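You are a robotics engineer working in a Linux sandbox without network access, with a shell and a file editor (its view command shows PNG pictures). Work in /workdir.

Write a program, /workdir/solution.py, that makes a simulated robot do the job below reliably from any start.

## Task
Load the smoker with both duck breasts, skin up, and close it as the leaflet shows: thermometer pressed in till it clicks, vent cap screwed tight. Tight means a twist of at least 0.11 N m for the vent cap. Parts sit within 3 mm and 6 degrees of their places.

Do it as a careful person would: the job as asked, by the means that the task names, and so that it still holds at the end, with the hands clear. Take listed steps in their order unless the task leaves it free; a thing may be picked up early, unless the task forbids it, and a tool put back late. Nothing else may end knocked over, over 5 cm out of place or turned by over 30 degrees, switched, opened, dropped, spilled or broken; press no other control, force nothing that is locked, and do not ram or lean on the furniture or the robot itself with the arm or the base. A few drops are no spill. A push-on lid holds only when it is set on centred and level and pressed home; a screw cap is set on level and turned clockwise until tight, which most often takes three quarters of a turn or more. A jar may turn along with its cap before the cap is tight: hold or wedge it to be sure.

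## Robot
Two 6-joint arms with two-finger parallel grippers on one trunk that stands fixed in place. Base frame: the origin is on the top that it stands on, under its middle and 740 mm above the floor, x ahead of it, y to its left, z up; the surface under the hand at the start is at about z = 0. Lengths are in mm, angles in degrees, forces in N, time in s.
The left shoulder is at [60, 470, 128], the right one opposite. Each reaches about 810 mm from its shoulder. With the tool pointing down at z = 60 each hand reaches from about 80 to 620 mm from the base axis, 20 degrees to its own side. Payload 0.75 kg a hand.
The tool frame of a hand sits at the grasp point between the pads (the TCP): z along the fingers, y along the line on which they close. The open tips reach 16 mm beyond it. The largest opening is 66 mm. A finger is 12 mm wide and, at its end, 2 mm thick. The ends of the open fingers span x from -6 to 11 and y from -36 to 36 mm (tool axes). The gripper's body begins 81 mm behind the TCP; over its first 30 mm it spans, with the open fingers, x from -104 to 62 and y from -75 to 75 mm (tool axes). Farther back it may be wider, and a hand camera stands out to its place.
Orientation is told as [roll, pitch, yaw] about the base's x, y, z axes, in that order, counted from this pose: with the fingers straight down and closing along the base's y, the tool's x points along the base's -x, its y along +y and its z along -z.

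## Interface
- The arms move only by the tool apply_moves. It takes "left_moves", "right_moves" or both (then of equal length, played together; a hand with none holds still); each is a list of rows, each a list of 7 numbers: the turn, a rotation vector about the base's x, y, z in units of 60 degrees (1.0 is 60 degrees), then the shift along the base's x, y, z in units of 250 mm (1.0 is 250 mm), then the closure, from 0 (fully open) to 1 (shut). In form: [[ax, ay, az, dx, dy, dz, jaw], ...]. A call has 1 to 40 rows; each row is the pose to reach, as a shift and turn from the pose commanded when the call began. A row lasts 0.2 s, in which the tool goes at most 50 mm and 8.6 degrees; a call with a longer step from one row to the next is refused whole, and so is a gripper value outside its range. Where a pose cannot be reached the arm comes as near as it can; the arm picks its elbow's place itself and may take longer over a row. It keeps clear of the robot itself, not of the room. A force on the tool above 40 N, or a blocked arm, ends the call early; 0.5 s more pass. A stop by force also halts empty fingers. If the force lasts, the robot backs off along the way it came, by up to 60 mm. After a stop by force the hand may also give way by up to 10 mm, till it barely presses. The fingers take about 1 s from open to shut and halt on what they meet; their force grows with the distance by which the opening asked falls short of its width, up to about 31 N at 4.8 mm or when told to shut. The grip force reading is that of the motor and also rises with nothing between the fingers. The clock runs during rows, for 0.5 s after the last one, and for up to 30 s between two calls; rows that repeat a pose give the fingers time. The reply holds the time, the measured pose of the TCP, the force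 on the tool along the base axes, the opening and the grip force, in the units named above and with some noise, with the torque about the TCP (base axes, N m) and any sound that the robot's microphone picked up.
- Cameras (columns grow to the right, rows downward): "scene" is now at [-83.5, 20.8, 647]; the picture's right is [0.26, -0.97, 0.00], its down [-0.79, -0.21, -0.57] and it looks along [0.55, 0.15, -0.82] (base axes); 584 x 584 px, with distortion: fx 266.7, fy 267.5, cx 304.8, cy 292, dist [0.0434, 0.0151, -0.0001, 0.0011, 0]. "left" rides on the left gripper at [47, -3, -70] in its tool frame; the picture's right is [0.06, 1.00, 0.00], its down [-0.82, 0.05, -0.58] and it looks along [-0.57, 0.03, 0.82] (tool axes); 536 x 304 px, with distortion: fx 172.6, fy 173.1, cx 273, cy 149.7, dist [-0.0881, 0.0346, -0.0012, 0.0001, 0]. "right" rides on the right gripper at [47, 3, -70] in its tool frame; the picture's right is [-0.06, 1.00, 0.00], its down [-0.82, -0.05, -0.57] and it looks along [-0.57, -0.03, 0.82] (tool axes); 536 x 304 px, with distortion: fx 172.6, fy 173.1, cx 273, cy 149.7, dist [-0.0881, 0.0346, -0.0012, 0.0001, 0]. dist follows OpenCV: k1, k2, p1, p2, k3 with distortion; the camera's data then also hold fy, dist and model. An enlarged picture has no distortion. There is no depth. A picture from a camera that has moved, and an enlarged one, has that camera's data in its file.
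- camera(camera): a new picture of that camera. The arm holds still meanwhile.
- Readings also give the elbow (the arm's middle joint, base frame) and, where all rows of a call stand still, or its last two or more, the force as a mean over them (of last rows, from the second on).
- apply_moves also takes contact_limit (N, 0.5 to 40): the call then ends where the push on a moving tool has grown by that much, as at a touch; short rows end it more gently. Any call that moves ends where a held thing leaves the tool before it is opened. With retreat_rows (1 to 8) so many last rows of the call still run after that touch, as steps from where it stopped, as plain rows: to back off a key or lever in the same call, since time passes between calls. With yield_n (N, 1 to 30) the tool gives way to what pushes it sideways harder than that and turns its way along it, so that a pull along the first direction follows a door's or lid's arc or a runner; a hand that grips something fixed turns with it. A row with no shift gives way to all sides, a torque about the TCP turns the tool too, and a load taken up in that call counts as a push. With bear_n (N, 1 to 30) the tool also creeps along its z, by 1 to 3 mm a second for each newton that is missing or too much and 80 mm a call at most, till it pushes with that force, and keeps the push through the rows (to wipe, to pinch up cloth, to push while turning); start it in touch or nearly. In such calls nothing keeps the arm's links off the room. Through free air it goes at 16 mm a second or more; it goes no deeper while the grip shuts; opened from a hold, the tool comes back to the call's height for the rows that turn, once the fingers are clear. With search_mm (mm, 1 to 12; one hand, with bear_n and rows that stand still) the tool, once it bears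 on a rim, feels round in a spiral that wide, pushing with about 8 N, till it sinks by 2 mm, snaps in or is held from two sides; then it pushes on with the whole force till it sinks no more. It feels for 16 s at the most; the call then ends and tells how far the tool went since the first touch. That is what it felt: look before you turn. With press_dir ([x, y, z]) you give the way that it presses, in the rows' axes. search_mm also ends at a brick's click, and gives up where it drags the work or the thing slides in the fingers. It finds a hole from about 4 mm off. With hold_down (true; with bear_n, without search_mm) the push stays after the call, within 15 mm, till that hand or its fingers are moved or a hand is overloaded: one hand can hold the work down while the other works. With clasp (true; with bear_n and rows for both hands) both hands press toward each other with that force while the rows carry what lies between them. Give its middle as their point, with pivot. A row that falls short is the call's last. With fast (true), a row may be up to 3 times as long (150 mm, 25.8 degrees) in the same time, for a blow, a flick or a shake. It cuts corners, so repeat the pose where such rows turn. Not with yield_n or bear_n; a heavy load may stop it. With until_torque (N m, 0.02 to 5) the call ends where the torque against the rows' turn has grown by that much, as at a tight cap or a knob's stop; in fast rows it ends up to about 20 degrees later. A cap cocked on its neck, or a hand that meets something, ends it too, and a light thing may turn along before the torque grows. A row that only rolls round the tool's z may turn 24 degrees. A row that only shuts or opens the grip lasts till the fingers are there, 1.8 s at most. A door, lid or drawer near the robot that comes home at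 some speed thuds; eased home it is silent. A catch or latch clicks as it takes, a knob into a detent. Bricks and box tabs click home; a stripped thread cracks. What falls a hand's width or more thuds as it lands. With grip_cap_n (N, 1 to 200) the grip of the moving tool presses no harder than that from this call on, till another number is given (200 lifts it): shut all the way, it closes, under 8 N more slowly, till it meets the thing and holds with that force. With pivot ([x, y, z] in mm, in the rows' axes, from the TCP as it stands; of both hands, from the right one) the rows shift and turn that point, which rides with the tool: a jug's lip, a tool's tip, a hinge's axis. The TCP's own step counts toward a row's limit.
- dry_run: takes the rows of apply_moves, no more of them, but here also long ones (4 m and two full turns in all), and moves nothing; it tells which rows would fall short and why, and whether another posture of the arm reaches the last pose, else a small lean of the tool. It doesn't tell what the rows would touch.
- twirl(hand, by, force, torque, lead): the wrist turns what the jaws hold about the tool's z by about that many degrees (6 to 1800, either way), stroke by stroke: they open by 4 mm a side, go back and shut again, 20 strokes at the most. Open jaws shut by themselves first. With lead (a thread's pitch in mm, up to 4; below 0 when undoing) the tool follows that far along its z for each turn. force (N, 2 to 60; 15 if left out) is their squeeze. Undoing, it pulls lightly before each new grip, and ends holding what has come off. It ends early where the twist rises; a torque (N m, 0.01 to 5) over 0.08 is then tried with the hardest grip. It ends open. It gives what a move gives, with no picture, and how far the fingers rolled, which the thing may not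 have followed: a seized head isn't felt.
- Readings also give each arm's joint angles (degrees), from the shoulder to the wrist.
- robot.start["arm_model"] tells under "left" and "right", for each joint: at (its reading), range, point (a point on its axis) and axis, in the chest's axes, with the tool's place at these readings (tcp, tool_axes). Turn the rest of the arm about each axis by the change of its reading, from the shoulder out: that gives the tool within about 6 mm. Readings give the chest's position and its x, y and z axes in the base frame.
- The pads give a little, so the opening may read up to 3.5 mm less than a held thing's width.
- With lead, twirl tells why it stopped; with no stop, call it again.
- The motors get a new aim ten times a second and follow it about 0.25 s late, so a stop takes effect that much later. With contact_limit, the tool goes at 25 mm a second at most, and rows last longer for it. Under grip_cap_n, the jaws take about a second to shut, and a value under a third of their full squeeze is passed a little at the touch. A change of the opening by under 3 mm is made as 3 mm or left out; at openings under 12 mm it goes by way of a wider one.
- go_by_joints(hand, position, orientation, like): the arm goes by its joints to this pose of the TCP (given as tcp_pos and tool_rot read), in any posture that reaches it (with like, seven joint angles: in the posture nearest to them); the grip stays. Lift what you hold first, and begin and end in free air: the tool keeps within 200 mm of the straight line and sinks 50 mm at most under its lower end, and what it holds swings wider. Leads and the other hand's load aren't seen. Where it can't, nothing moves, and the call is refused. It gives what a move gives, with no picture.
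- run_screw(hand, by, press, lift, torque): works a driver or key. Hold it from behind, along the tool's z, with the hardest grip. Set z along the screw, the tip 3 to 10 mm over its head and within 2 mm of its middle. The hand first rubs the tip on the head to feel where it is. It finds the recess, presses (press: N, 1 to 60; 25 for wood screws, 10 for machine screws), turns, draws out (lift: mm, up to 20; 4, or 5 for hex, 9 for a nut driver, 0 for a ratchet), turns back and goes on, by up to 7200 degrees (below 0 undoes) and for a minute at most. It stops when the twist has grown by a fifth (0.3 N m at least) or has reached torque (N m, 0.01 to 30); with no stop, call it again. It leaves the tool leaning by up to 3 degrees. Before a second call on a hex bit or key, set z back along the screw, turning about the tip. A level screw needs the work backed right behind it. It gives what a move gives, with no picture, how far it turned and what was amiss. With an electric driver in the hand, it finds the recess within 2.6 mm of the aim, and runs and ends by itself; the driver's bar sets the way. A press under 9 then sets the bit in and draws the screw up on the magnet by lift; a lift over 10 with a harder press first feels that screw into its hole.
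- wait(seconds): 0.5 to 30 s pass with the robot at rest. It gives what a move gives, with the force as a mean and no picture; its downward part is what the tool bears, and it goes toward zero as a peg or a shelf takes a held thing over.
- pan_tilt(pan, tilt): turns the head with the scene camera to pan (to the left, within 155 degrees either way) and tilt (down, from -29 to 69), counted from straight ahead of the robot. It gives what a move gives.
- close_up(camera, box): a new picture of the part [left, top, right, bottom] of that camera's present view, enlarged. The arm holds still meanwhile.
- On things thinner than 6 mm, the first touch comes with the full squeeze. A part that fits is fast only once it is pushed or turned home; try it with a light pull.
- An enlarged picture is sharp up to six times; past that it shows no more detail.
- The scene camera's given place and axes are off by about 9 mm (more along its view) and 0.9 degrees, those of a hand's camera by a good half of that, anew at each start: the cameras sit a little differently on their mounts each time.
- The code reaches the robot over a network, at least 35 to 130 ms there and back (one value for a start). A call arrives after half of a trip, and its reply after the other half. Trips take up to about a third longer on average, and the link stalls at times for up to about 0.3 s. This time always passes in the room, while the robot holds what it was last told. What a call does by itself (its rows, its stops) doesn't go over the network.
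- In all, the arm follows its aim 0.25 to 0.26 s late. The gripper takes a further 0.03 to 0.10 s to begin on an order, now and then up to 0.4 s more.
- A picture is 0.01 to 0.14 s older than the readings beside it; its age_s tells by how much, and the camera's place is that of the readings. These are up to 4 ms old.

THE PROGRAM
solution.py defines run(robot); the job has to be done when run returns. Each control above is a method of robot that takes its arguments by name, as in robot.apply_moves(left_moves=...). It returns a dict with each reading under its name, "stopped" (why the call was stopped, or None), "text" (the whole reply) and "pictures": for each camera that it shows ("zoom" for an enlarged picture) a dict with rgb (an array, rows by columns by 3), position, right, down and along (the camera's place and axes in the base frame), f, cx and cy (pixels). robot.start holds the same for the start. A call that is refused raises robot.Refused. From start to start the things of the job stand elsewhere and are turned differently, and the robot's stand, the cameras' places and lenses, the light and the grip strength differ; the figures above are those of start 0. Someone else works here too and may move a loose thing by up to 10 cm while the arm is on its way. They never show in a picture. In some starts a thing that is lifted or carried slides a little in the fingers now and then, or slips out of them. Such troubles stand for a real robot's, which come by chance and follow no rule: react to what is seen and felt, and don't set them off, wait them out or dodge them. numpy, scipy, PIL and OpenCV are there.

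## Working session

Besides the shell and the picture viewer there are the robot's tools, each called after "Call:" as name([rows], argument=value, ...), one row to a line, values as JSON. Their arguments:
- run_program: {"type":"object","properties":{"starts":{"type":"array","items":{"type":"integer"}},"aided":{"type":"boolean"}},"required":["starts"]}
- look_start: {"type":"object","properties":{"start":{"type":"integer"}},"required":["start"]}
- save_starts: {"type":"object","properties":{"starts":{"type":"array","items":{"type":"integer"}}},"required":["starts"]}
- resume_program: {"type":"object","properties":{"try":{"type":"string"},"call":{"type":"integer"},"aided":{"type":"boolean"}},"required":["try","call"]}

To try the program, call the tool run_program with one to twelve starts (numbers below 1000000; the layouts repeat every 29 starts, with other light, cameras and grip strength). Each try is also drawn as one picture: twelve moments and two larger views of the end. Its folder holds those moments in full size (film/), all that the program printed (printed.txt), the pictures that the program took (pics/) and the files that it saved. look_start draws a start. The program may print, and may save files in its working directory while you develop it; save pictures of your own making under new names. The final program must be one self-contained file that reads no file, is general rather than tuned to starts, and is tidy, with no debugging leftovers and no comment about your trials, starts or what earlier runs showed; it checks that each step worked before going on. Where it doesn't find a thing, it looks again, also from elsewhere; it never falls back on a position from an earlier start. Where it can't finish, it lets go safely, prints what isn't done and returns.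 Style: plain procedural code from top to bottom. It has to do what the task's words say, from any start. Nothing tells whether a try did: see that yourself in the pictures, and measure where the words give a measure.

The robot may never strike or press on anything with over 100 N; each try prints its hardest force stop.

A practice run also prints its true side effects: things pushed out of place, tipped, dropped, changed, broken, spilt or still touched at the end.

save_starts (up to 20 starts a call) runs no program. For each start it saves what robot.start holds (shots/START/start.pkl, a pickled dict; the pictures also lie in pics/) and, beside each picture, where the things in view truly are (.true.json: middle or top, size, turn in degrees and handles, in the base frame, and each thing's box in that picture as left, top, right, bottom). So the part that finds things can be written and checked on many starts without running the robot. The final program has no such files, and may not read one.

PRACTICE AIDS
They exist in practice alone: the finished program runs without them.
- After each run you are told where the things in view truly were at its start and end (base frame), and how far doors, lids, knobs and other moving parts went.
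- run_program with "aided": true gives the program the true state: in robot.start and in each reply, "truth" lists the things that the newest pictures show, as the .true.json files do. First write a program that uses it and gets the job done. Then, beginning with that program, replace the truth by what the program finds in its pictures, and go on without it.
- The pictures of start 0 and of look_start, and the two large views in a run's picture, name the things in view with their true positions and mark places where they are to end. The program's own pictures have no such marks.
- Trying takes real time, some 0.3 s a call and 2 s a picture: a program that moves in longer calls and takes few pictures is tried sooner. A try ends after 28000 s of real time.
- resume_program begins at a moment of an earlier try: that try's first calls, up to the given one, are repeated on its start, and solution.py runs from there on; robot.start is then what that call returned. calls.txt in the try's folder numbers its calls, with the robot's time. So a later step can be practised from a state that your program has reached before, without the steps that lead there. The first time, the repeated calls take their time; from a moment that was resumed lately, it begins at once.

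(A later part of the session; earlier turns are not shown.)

```bash
cd /workdir; ls; ls dev dev/src; wc -l dev/src/*.py; cat solution.py
```

```text
dev
pics
runs
shots
solution.py
start0
view
dev:
__pycache__
a1.py
a2.py
allv.pkl
armerr.pkl
base0.py
build.sh
d_duck.py
d_duck2.py
d_duck3.py
d_duck4.py
d_duck5.py
d_pan.py
d_sec.py
d_tray.py
dims.py
e1.py
e2.py
e3.py
e4.py
e5.py
e6.py
e7.py
e8.py
ed.py
exp1.py
exp10.py
exp11.py
exp12.py
exp13.py
exp2.py
exp3.py
exp4.py
exp5.py
exp6.py
exp7.py
exp8.py
exp9.py
fit0.py
harness.py
ins.py
lg.py
lg2.py
m_arm.py
m_fing.py
m_pan.py
m_pan2.py
m_pan3.py
m_parts.py
mock.py
mock2.py
mont.py
off.py
ov.py
prog.py
raw.py
rs.py
src
src_v1
src_v2
src_v3
src_v4
sur.py
sv.py
t1.py
t10.py
t11.py
t12.py
t13.py
t14.py
t15.py
t16.py
t17.py
t18.py
t19.py
t2.py
t20.py
t21.py
t22.py
t23.py
t24.py
t25.py
t3.py
t4.py
t5.py
t6.py
t7.py
t8.py
t9.py
t_col.py
t_det.py
t_det2.py
t_ekf.py
t_hunt.py
t_ins.py
t_plan.py
v1.py
v2.py
v_ims.py
v_mask.py
vv.py

dev/src:
10_base.py
20_shapes.py
30_belief.py
40_fit.py
45_find.py
50_move.py
60_plan.py
65_search.py
70_act.py
80_close.py
90_run.py
  100 dev/src/10_base.py
  167 dev/src/20_shapes.py
  150 dev/src/30_belief.py
  197 dev/src/40_fit.py
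  265 dev/src/45_find.py
  142 dev/src/50_move.py
  283 dev/src/60_plan.py
  170 dev/src/65_search.py
  237 dev/src/70_act.py
   92 dev/src/80_close.py
  130 dev/src/90_run.py
 1933 total
import sys; sys.path.insert(0,'/workdir/dev')
from exp13 import run
```

```bash
cd /workdir/dev; cat src/10_base.py src/20_shapes.py src/30_belief.py
```

```text
"""Loads the stovetop smoker and closes it in the order that its leaflet shows.

Parts are found by fitting their edges to the pictures. One Kalman filter holds the parts' poses
together with the errors of the arms and cameras, so every picture also calibrates the robot.
Lengths are in mm, angles in degrees, poses are 4 x 4 matrices.
"""
import itertools

import cv2
import numpy as np

HANDS = ('left', 'right')
PARTS = ('pan', 'cup', 'puck', 'tray', 'rack', 'duck1', 'duck2', 'lid', 'thermometer', 'cap')
state = {}
inv, norm = np.linalg.inv, np.linalg.norm


# ---------------------------------------------------------------- poses

def turn(x=0.0, y=0.0, z=0.0):
    T = np.eye(4)
    T[:3, :3] = cv2.Rodrigues(np.radians([x, y, z]))[0]
    return T


def shift(x=0.0, y=0.0, z=0.0):
    T = np.eye(4)
    T[:3, 3] = x, y, z
    return T


def twist(d):
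    return shift(*d[:3]) @ turn(*d[3:])


def untwist(T):
    return np.r_[T[:3, 3], np.degrees(cv2.Rodrigues(T[:3, :3])[0].ravel())]


def apart(A, B):
    """The distance and the angle between two poses."""
    d = untwist(inv(A) @ B)
    return norm(d[:3]), norm(d[3:])


def carry(T, points):
    return points @ T[:3, :3].T + T[:3, 3]


def unit(v):
    return v / (norm(v, axis=-1, keepdims=True) + 1e-9)


def tilt_of(T):
    return np.degrees(np.arccos(np.clip(T[2, 2], -1, 1)))


def yaw_of(T):
    return np.degrees(np.arctan2(T[1, 0] - T[0, 1], T[0, 0] + T[1, 1]))


DOWN = np.diag([-1.0, 1.0, -1.0, 1.0])


# ---------------------------------------------------------------- arms

SHOULDER = {'left': np.array([60.0, 470.0, 128.0]), 'right': np.array([60.0, -470.0, 128.0])}
WAITING = {hand: shift(260, SHOULDER[hand][1], 290) @ DOWN for hand in HANDS}
UPPER_ARM, FOREARM, HAND, ELBOW_BEND = 305.9, 300.0, 199.8, 11.3


def links(hand, q):
    """Poses of the elbow, the wrist and the tool."""
    elbow = shift(*SHOULDER[hand]) @ turn(z=q[0]) @ turn(y=q[1] + ELBOW_BEND) @ shift(z=UPPER_ARM)
    wrist = elbow @ turn(y=q[2] - ELBOW_BEND) @ shift(z=FOREARM) @ turn(z=q[3])
    return elbow, wrist, wrist @ turn(y=q[4]) @ turn(z=q[5]) @ shift(z=HAND)


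def wrist_of(hand, T):
    """The place of the wrist, counted from the shoulder."""
    return T[:3, 3] - HAND * T[:3, 2] - SHOULDER[hand]


def joints(hand, T):
    w = wrist_of(hand, T)
    span = np.clip(norm(w), 50, UPPER_ARM + FOREARM - 0.01)
    base = np.degrees(np.arctan2(w[1], w[0]))
    upper = np.degrees(np.arctan2(np.hypot(w[0], w[1]), w[2])
                       - np.arccos((UPPER_ARM ** 2 + span ** 2 - FOREARM ** 2) / (2 * UPPER_ARM * span)))
    bend = 180 - np.degrees(np.arccos((UPPER_ARM ** 2 + FOREARM ** 2 - span ** 2) / (2 * UPPER_ARM * FOREARM)))
    M = (turn(z=base) @ turn(y=upper + bend)).T @ T
    wrist = np.degrees([np.arctan2(M[1, 2], M[0, 2]), np.arccos(np.clip(M[2, 2], -1, 1)), np.arctan2(M[2, 1], -M[2, 0])])
    return np.r_[base, upper - ELBOW_BEND, bend + ELBOW_BEND, wrist]


def read_pose(reply, hand):
    roll, pitch, yaw = reply[hand + '_tool_rot']
    return shift(*reply[hand + '_tcp_pos']) @ turn(z=yaw) @ turn(y=pitch) @ turn(x=roll) @ DOWN


# ---------------------------------------------------------------- shapes
# A part's frame lies in the middle of its foot. A solid is (round, x, y, a, b, bottom, top, wall).
# An edge sample is a point, its direction and a radius: with a radius it is a rod's outline.

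def block(a, b, bottom, top, wall=0.0, x=0.0, y=0.0):
    return False, x, y, a, b, bottom, top, wall


def drum(r, bottom, top, wall=0.0, x=0.0, b=None):
    return True, x, 0.0, r, b or r, bottom, top, wall


def line(a, b, count, radius=0.0):
    a, b = np.array(a, float), np.array(b, float)
    t = (np.arange(count)[:, None] + 0.5) / count
    return np.c_[a + t * (b - a), np.tile(unit(b - a), (count, 1)), np.full(count, radius)]


def rod(a, b, count, radius):
    return np.vstack([line(a, b, count, radius), line(b, a, count, radius)])


def oval(a, z, count=36, x=0.0, b=None, power=2.0, radius=0.0):
    b = b or a
    t = np.linspace(0, 2 * np.pi, 721)
    curve = np.c_[np.cos(t), np.sin(t)]
    curve = curve / (abs(curve) ** power).sum(1, keepdims=True) ** (1 / power) * [a, b]
    length = np.r_[0, np.cumsum(norm(np.diff(curve, axis=0), axis=1))]
    i = np.searchsorted(length, (np.arange(count) + 0.5) / count * length[-1])
    return np.c_[curve[i] + [x, 0], np.full(count, z), unit(curve[i + 1] - curve[i - 1]), np.zeros(count), np.full(count, radius)]


def frame(a, b, z, radius=0.0, corner=10.0):
    sides = [line((s * (corner - a), -s * b, z), (s * (a - corner), -s * b, z), 18, radius) for s in (1, -1)]
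    ends = [line((s * a, s * (corner - b), z), (s * a, s * (b - corner), z), 14, radius) for s in (1, -1)]
    return np.vstack(sides + ends)


def bead(a, b, top, radius):
    return np.vstack([frame(a - radius, b - radius, top - radius, s * radius) for s in (1, -1)])


def upright(r, bottom, top, count=4, x=0.0, y=0.0):
    return rod((x, y, bottom), (x, y, top), count, r)


VENT, GROMMET = -88.3, 98.5
ROUND = ('cup', 'puck', 'cap', 'thermometer')
SOLIDS = {
    'pan': [block(119.8, 82.3, 0, 92.8, 2.4), block(118, 80, 0, 4), drum(33, 4, 9, 4.2),
            *[block(8.4, 79, 4, 30.2, x=s * 108.8) for s in (1, -1)],
            *[block(11, 35, 73, 79.3, x=s * 131) for s in (1, -1)]],
    'cup': [drum(28, 0, 15.5, 3.2), drum(26, 0, 5)],
    'puck': [drum(23.4, 0, 19)],
    'tray': [block(112.8, 75.1, 0, 11.5, 2.2), block(112, 74, 0, 3), drum(8.8, 3, 20)],
    'rack': [block(5, 22, 46, 56)],
    'duck': [drum(27, 4, 13.5, b=60.3), drum(22, 0, 19, b=53), drum(14, 19, 26, b=40)],
    'lid': [block(120, 82.5, 7, 10.7), block(116, 78.5, 0, 7), drum(18.3, 21.5, 36), drum(9, 10, 22), drum(10.5, 10, 25, 3.7, VENT),
            drum(10, 10, 16, 7, GROMMET)],
    'cap': [drum(15.8, 0, 16.7)],
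    'thermometer': [drum(22, 39, 49.7), drum(9, 33, 39), drum(2.4, 2, 33)],
    'holder': [drum(13, 0, 34)],
}
EDGES = {
    'pan': [bead(120, 82.5, 94, 1.3), frame(120, 82.5, 0), frame(100.4, 79.6, 4),
            oval(28.8, 4), oval(28.8, 8), oval(33, 4), oval(33, 10.5),
            *[line((s * x, -60, 30.2), (s * x, 60, 30.2), 14) for s in (1, -1) for x in (100.2, 116.7)],
            *[line((s * 142, -26, 79.3), (s * 142, 26, 79.3), 8) for s in (1, -1)]],
    'cup': [oval(28, 15.7), oval(24.5, 14.9), oval(24.5, 5), oval(28, 0), upright(28, 1, 15)],
    'puck': [oval(23.4, 19), oval(23.4, 0), upright(23.4, 1, 18)],
    'tray': [bead(113, 75.3, 12.8, 1.3), frame(109.7, 72, 3.5), frame(112.6, 74.9, 0),
             oval(7.8, 20, 20, radius=1), oval(8.8, 3, 20), upright(8.8, 4, 19)],
    'rack': [bead(101.4, 65.6, 25.3, 2), rod((0, -20, 51.3), (0, 20, 51.3), 12, 5.7),
             *[rod((x, -55, 23.3), (x, 55, 23.3), 4, 1.3) for x in (np.arange(10) - 4.5) * 18.2],
             *[upright(2, 2, 19, 3, x, y) for x in (-99, 99) for y in (-55, 55)]],
    'duck': [oval(27.3, 13.5, 72, b=60.6, power=2.4), oval(27.3, 5.3, 40, b=60.6, power=2.4)],
    'lid': [frame(120, 82.5, 10.7), frame(120, 82.5, 7), oval(16.5, 35.3, 28, radius=2), oval(18.5, 21.8, 28), upright(18.5, 23, 34),
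            oval(10.6, 25, 16, VENT), oval(6.7, 25.3, 16, VENT), oval(10.6, 10.7, 16, VENT),
            oval(10.1, 17, 16, GROMMET), oval(2.7, 16, 10, GROMMET), oval(10, 10.7, 16, GROMMET)],
    'cap': [oval(15.8, 16.7), oval(15.8, 0), upright(15.8, 1, 15)],
    'thermometer': [oval(22, 49.7), oval(22, 39), oval(19.8, 50), upright(22, 40, 49, 3), oval(9, 33, 16), upright(2.45, 6, 31, 10)],
    'holder': [oval(13, 34, 24), oval(13, 0, 24), upright(13, 2, 32, 8)],
}
EDGES = {kind: np.vstack(pieces) for kind, pieces in EDGES.items()}


def kind_of(name):
    return name.rstrip('12')


def middle_of(kind):
    return np.array([0, 0, (EDGES[kind][:, 2].min() + EDGES[kind][:, 2].max()) / 2])


def size_of(kind):
    return norm(EDGES[kind][:, :3] - middle_of(kind), axis=1).max()


def finger_edges(width):
    pairs = (((7, 0, 16.3), (-1.3, 0, 16), 6), ((7.3, 1.6, 16.3), (12.9, 13.4, -10.9), 14), ((-2.4, 0, 15.9), (-17.2, 4.1, -24.9), 14))
    return np.vstack([line(*[(x, s * (width / 2 + y), z) for x, y, z in (a, b)], count) for s in (1, -1) for a, b, count in pairs])


FINGER = np.array([(8.1, 0, 16.3), (-2.4, 0, 16), (7.3, 1.6, 16.3), (-2.4, 1.6, 16), (12.9, 13.4, -11), (-11, 13.4, -11),
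                   (20, 22, -50), (-26, 22, -50), (20, 6, -50), (-26, 6.6, -50), (18, 24, -64), (18, 6, -64)])
CARRIAGE = np.array([(30, 12, -45), (30, 60, -45), (0, 25, -55), (0, 60, -55)])


def fingers(width, shape=FINGER):
    return [(shape + [0, width / 2, 0]) * [1, s, 1] for s in (1, -1)]


GRIPPER = [block(30, 75, -112, -81), block(26, 23, -140, -81, x=-80), block(10, 10, -92, -66, x=53), block(36, 32, -200, -112)]
BALL = unit(np.array([p for p in itertools.product((-1.0, 0.0, 1.0), repeat=3) if any(p)]))


def corners(solid):
    _, x, y, a, b, bottom, top, _ = solid
    return np.array(list(itertools.product((x - a, x + a), (y - b, y + b), (bottom, top))))


def distance(solids, points):
    """How far points are from the solids; below zero inside them."""
    least = np.full(len(points), np.inf)
    for is_round, x, y, a, b, bottom, top, wall in solids:
        flat = abs(points[:, :2] - [x, y])
        side = (norm(flat / [a, b], axis=1) - 1) * min(a, b) if is_round else (flat - [a, b]).max(1)
        side = np.maximum(side, -side - wall) if wall else side
        least = np.minimum(least, np.maximum(side, np.maximum(bottom - points[:, 2], points[:, 2] - top)))
    return least


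def passage(is_round, a, b, start, ray):
    """Where rays enter and leave an upright prism of endless height, as fractions of their length."""
    o, d = start[:2] / [a, b], ray[:, :2] / [a, b]
    if is_round:
        square = (d * d).sum(1) + 1e-12
        middle = -(d @ o) / square
        half = np.sqrt(np.maximum(middle ** 2 - (o @ o - 1) / square, 0))
        return middle - half, middle + half
    near, far = (-np.sign(d + 1e-12) - o) / (d + 1e-12), (np.sign(d + 1e-12) - o) / (d + 1e-12)
    return near.max(1), far.min(1)


def hidden(solids, eye, points):
    """Which points the solids hide from the eye."""
    ray = points - eye
    depth = np.zeros(len(points))
    for is_round, x, y, a, b, bottom, top, wall in solids:
        start = eye - [x, y, 0]
        levels = (np.array([[bottom + 0.3], [top - 0.3]]) - eye[2]) / (ray[:, 2] + 1e-9)
        low, high = np.maximum(levels.min(0), 0), np.minimum(levels.max(0), 1)
        for sign, inset in ((1, 0.3), (-1, wall - 0.3))[:2 if wall else 1]:
            enter, leave = passage(is_round, a - inset, b - inset, start, ray)
            depth += sign * np.maximum(np.minimum(leave, high) - np.maximum(enter, low), 0)
    return depth * norm(ray, axis=1) > 0.6


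def outline(edges, eye):
    """The points and directions of edge samples as seen from the eye."""
    points, along, radius = edges[:, :3], edges[:, 3:6], edges[:, 6:]
    back = eye - points
    back = back - along * (back * along).sum(1, keepdims=True)
    lean = np.clip(abs(radius) / norm(back, axis=1, keepdims=True), 0, 1)
    return points + radius * np.sqrt(1 - lean ** 2) * unit(np.cross(along, back)) + abs(radius) * lean * unit(back), along


# ---------------------------------------------------------------- belief
# An arm's errors are its joints' offsets, their play, their sag under its own weight, their sag under
# a load and its base's place.

PLAY = np.array([0.25, 0.15, 0.2, 0.25, 0.25, 0.15])
PLAY_TRAVEL = np.array([1.5, 8.0, 8.0, 1.5, 2.0, 2.0])
SPREAD = {**{hand: np.r_[0.9, 0.9, 0.9, 2.2, 2.2, 2.2, PLAY, 0.5, 0.5, 0.4, 0.4, 0.0, 1.5, 1.5, 1.0] for hand in HANDS},
          **{hand + ' camera': np.r_[4.5, 4.5, 4.5, 0.4, 0.4, 0.4] for hand in HANDS},
          'scene camera': np.r_[5.0, 5.0, 10.0, 0.7, 0.7, 0.7],
          **{name: np.ones(6) for name in PARTS}}
ENDS = np.cumsum([len(spread) for spread in SPREAD.values()])
SLOT = {name: np.arange(end - len(spread), end) for (name, spread), end in zip(SPREAD.items(), ENDS)}
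FIT_NOISE = np.array([0.25, 0.25, 0.3, 0.15, 0.15, 0.1])


def camera_pose(picture):
    T = shift(*picture['position'])
    u, _, v = np.linalg.svd(np.array([picture['right'], picture['down'], picture['along']]).T)
    T[:3, :3] = u @ v
    return T


def begin(robot):
    start = robot.start
    state.clear()
    state.update(robot=robot, reply=start, lens=start['pictures'], head=camera_pose(start['pictures']['scene']),
                 errors=np.zeros(ENDS[-1]), cover=np.diag(np.concatenate(list(SPREAD.values())) ** 2),
                 poses={}, parent={}, fitted=set(), fallen=set(), fixtures={}, heard=[], failures=[], setbacks=0, before=None,
                 random=np.random.default_rng(0),
                 drive={hand: dict(jaw=0.0, weight=0.0, emptied=False, rub=np.ones(6)) for hand in HANDS},
                 q={hand: joints(hand, read_pose(start, hand)) for hand in HANDS},
                 mount={hand: inv(read_pose(start, hand)) @ camera_pose(start['pictures'][hand]) for hand in HANDS})


def joint_errors(hand, q, errors):
    e = errors[SLOT[hand]]
    elbow, wrist, tool = links(hand, q)
    outward = np.array([np.cos(np.radians(q[0])), np.sin(np.radians(q[0])), 0])
    weight = np.cross(tool[:3, 2], [0, 0, -1])
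    wrist_levers = [weight @ wrist[:3, 2], weight @ wrist[:3, 1]]
    reaches = [(a[:3, 3] - b) @ outward / 300 for a, b in ((wrist, SHOULDER[hand]), (tool, SHOULDER[hand]), (tool, elbow[:3, 3]))]
    sag = e[12:16] * [reaches[0] - 1.3, reaches[2] - 1, *wrist_levers] + e[16] * np.r_[reaches[1:], 2 * np.array(wrist_levers)]
    return e[:6] + e[6:12] + np.r_[0, sag, 0]


def where(name, errors=None):
    """The believed true pose of a hand, a camera or a part."""
    errors = state['errors'] if errors is None else errors
    e = errors[SLOT[name]]
    if name in HANDS:
        q = state['q'][name]
        return shift(*e[17:]) @ links(name, q + joint_errors(name, q, errors))[2]
    if name == 'scene camera':
        return state['head'] @ twist(e)
    if name.endswith('camera'):
        hand = name.split()[0]
        return where(hand, errors) @ state['mount'][hand] @ twist(e)
    own = state['poses'][name] @ twist(e)
    return where(state['parent'][name], errors) @ own if state['parent'][name] else own


def centre(name):
    return carry(where(name), middle_of(kind_of(name)))


def holder(name):
    return state['parent'].get(name) if state['parent'].get(name) in HANDS else None


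def load_of(hand):
    return [name for name in state['poses'] if holder(name) == hand]


def lineage(name):
    """A thing and all that carries it."""
    parent = name.split()[0] if name.endswith('camera') else state['parent'].get(name)
    return {name} | (lineage(parent) if parent in SLOT else set())


def forget(slots):
    state['errors'][slots] = state['cover'][slots] = state['cover'][:, slots] = 0


def loosen(name, spread):
    """Trust a part's pose less: along its carrier's axes, and about the fingertips if it is held."""
    own = state['poses'][name]
    pivot = shift(z=8) if holder(name) else shift(*own[:3, 3])
    root = np.array([untwist(inv(own) @ pivot @ twist(d) @ inv(pivot) @ own) for d in np.diag(spread) / 100]).T * 100
    state['cover'][np.ix_(SLOT[name], SLOT[name])] += root @ root.T


def set_part(name, T, spread, parent=None):
    """Believe anew that a part is at T: in a hand, on another part or loose."""
    if holder(name):
        expect_load(holder(name), 0.0)
    state['poses'][name] = inv(where(parent)) @ T if parent else T
    state['parent'][name] = parent
    forget(SLOT[name])
    loosen(name, spread)


def expect_load(hand, weight):
    slot = SLOT[hand][16]
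    forget(slot)
    state['errors'][slot], state['cover'][slot, slot], state['drive'][hand]['weight'] = 0.04 * weight, (0.024 * weight) ** 2, weight


def note_joints(hand, q):
    keep = np.exp(-abs(q - state['q'][hand]) / PLAY_TRAVEL)
    i = SLOT[hand][6:12]
    state['q'][hand] = q
    state['errors'][i] *= keep
    state['cover'][i] *= keep[:, None]
    state['cover'][:, i] *= keep
    state['cover'][i, i] += (1 - keep ** 2) * PLAY ** 2


def relation(viewer, name):
    """The pose of one thing in the frame of another, and its derivative by the errors."""
    T = inv(where(viewer)) @ where(name)
    slope = np.zeros((6, ENDS[-1]))
    for key in lineage(viewer) ^ lineage(name):
        for i in SLOT[key]:
            errors = state['errors'].copy()
            errors[i] += 0.1
            slope[:, i] = untwist(inv(T) @ inv(where(viewer, errors)) @ where(name, errors)) / 0.1
    return T, slope


def learn(slope, root, change, precision):
    """Take in a fit, which is told in units of its prior's spread (root)."""
    gain = state['cover'] @ slope.T @ inv(root).T
    state['errors'] += gain @ change
    state['cover'] -= gain @ (np.eye(6) - inv(precision)) @ gain.T
    for name in state['poses']:
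        state['poses'][name] = state['poses'][name] @ twist(state['errors'][SLOT[name]])
        state['errors'][SLOT[name]] = 0


def assume_level(name, carrier, z):
    """Believe that a part rests level at this height on its carrier."""
    T, slope = relation(carrier, name)
    root = np.linalg.cholesky(slope @ state['cover'] @ slope.T + np.eye(6) * 1e-3)
    spread = np.array([1e3, 1e3, 0.4, 0.25, 0.25, 1e3])
    miss = untwist(inv(T) @ shift(*T[:2, 3], z) @ turn(z=yaw_of(T))) / spread
    weight = root / spread[:, None]
    precision = np.eye(6) + weight.T @ weight
    learn(slope, root, np.linalg.solve(precision, weight.T @ miss), precision)
```

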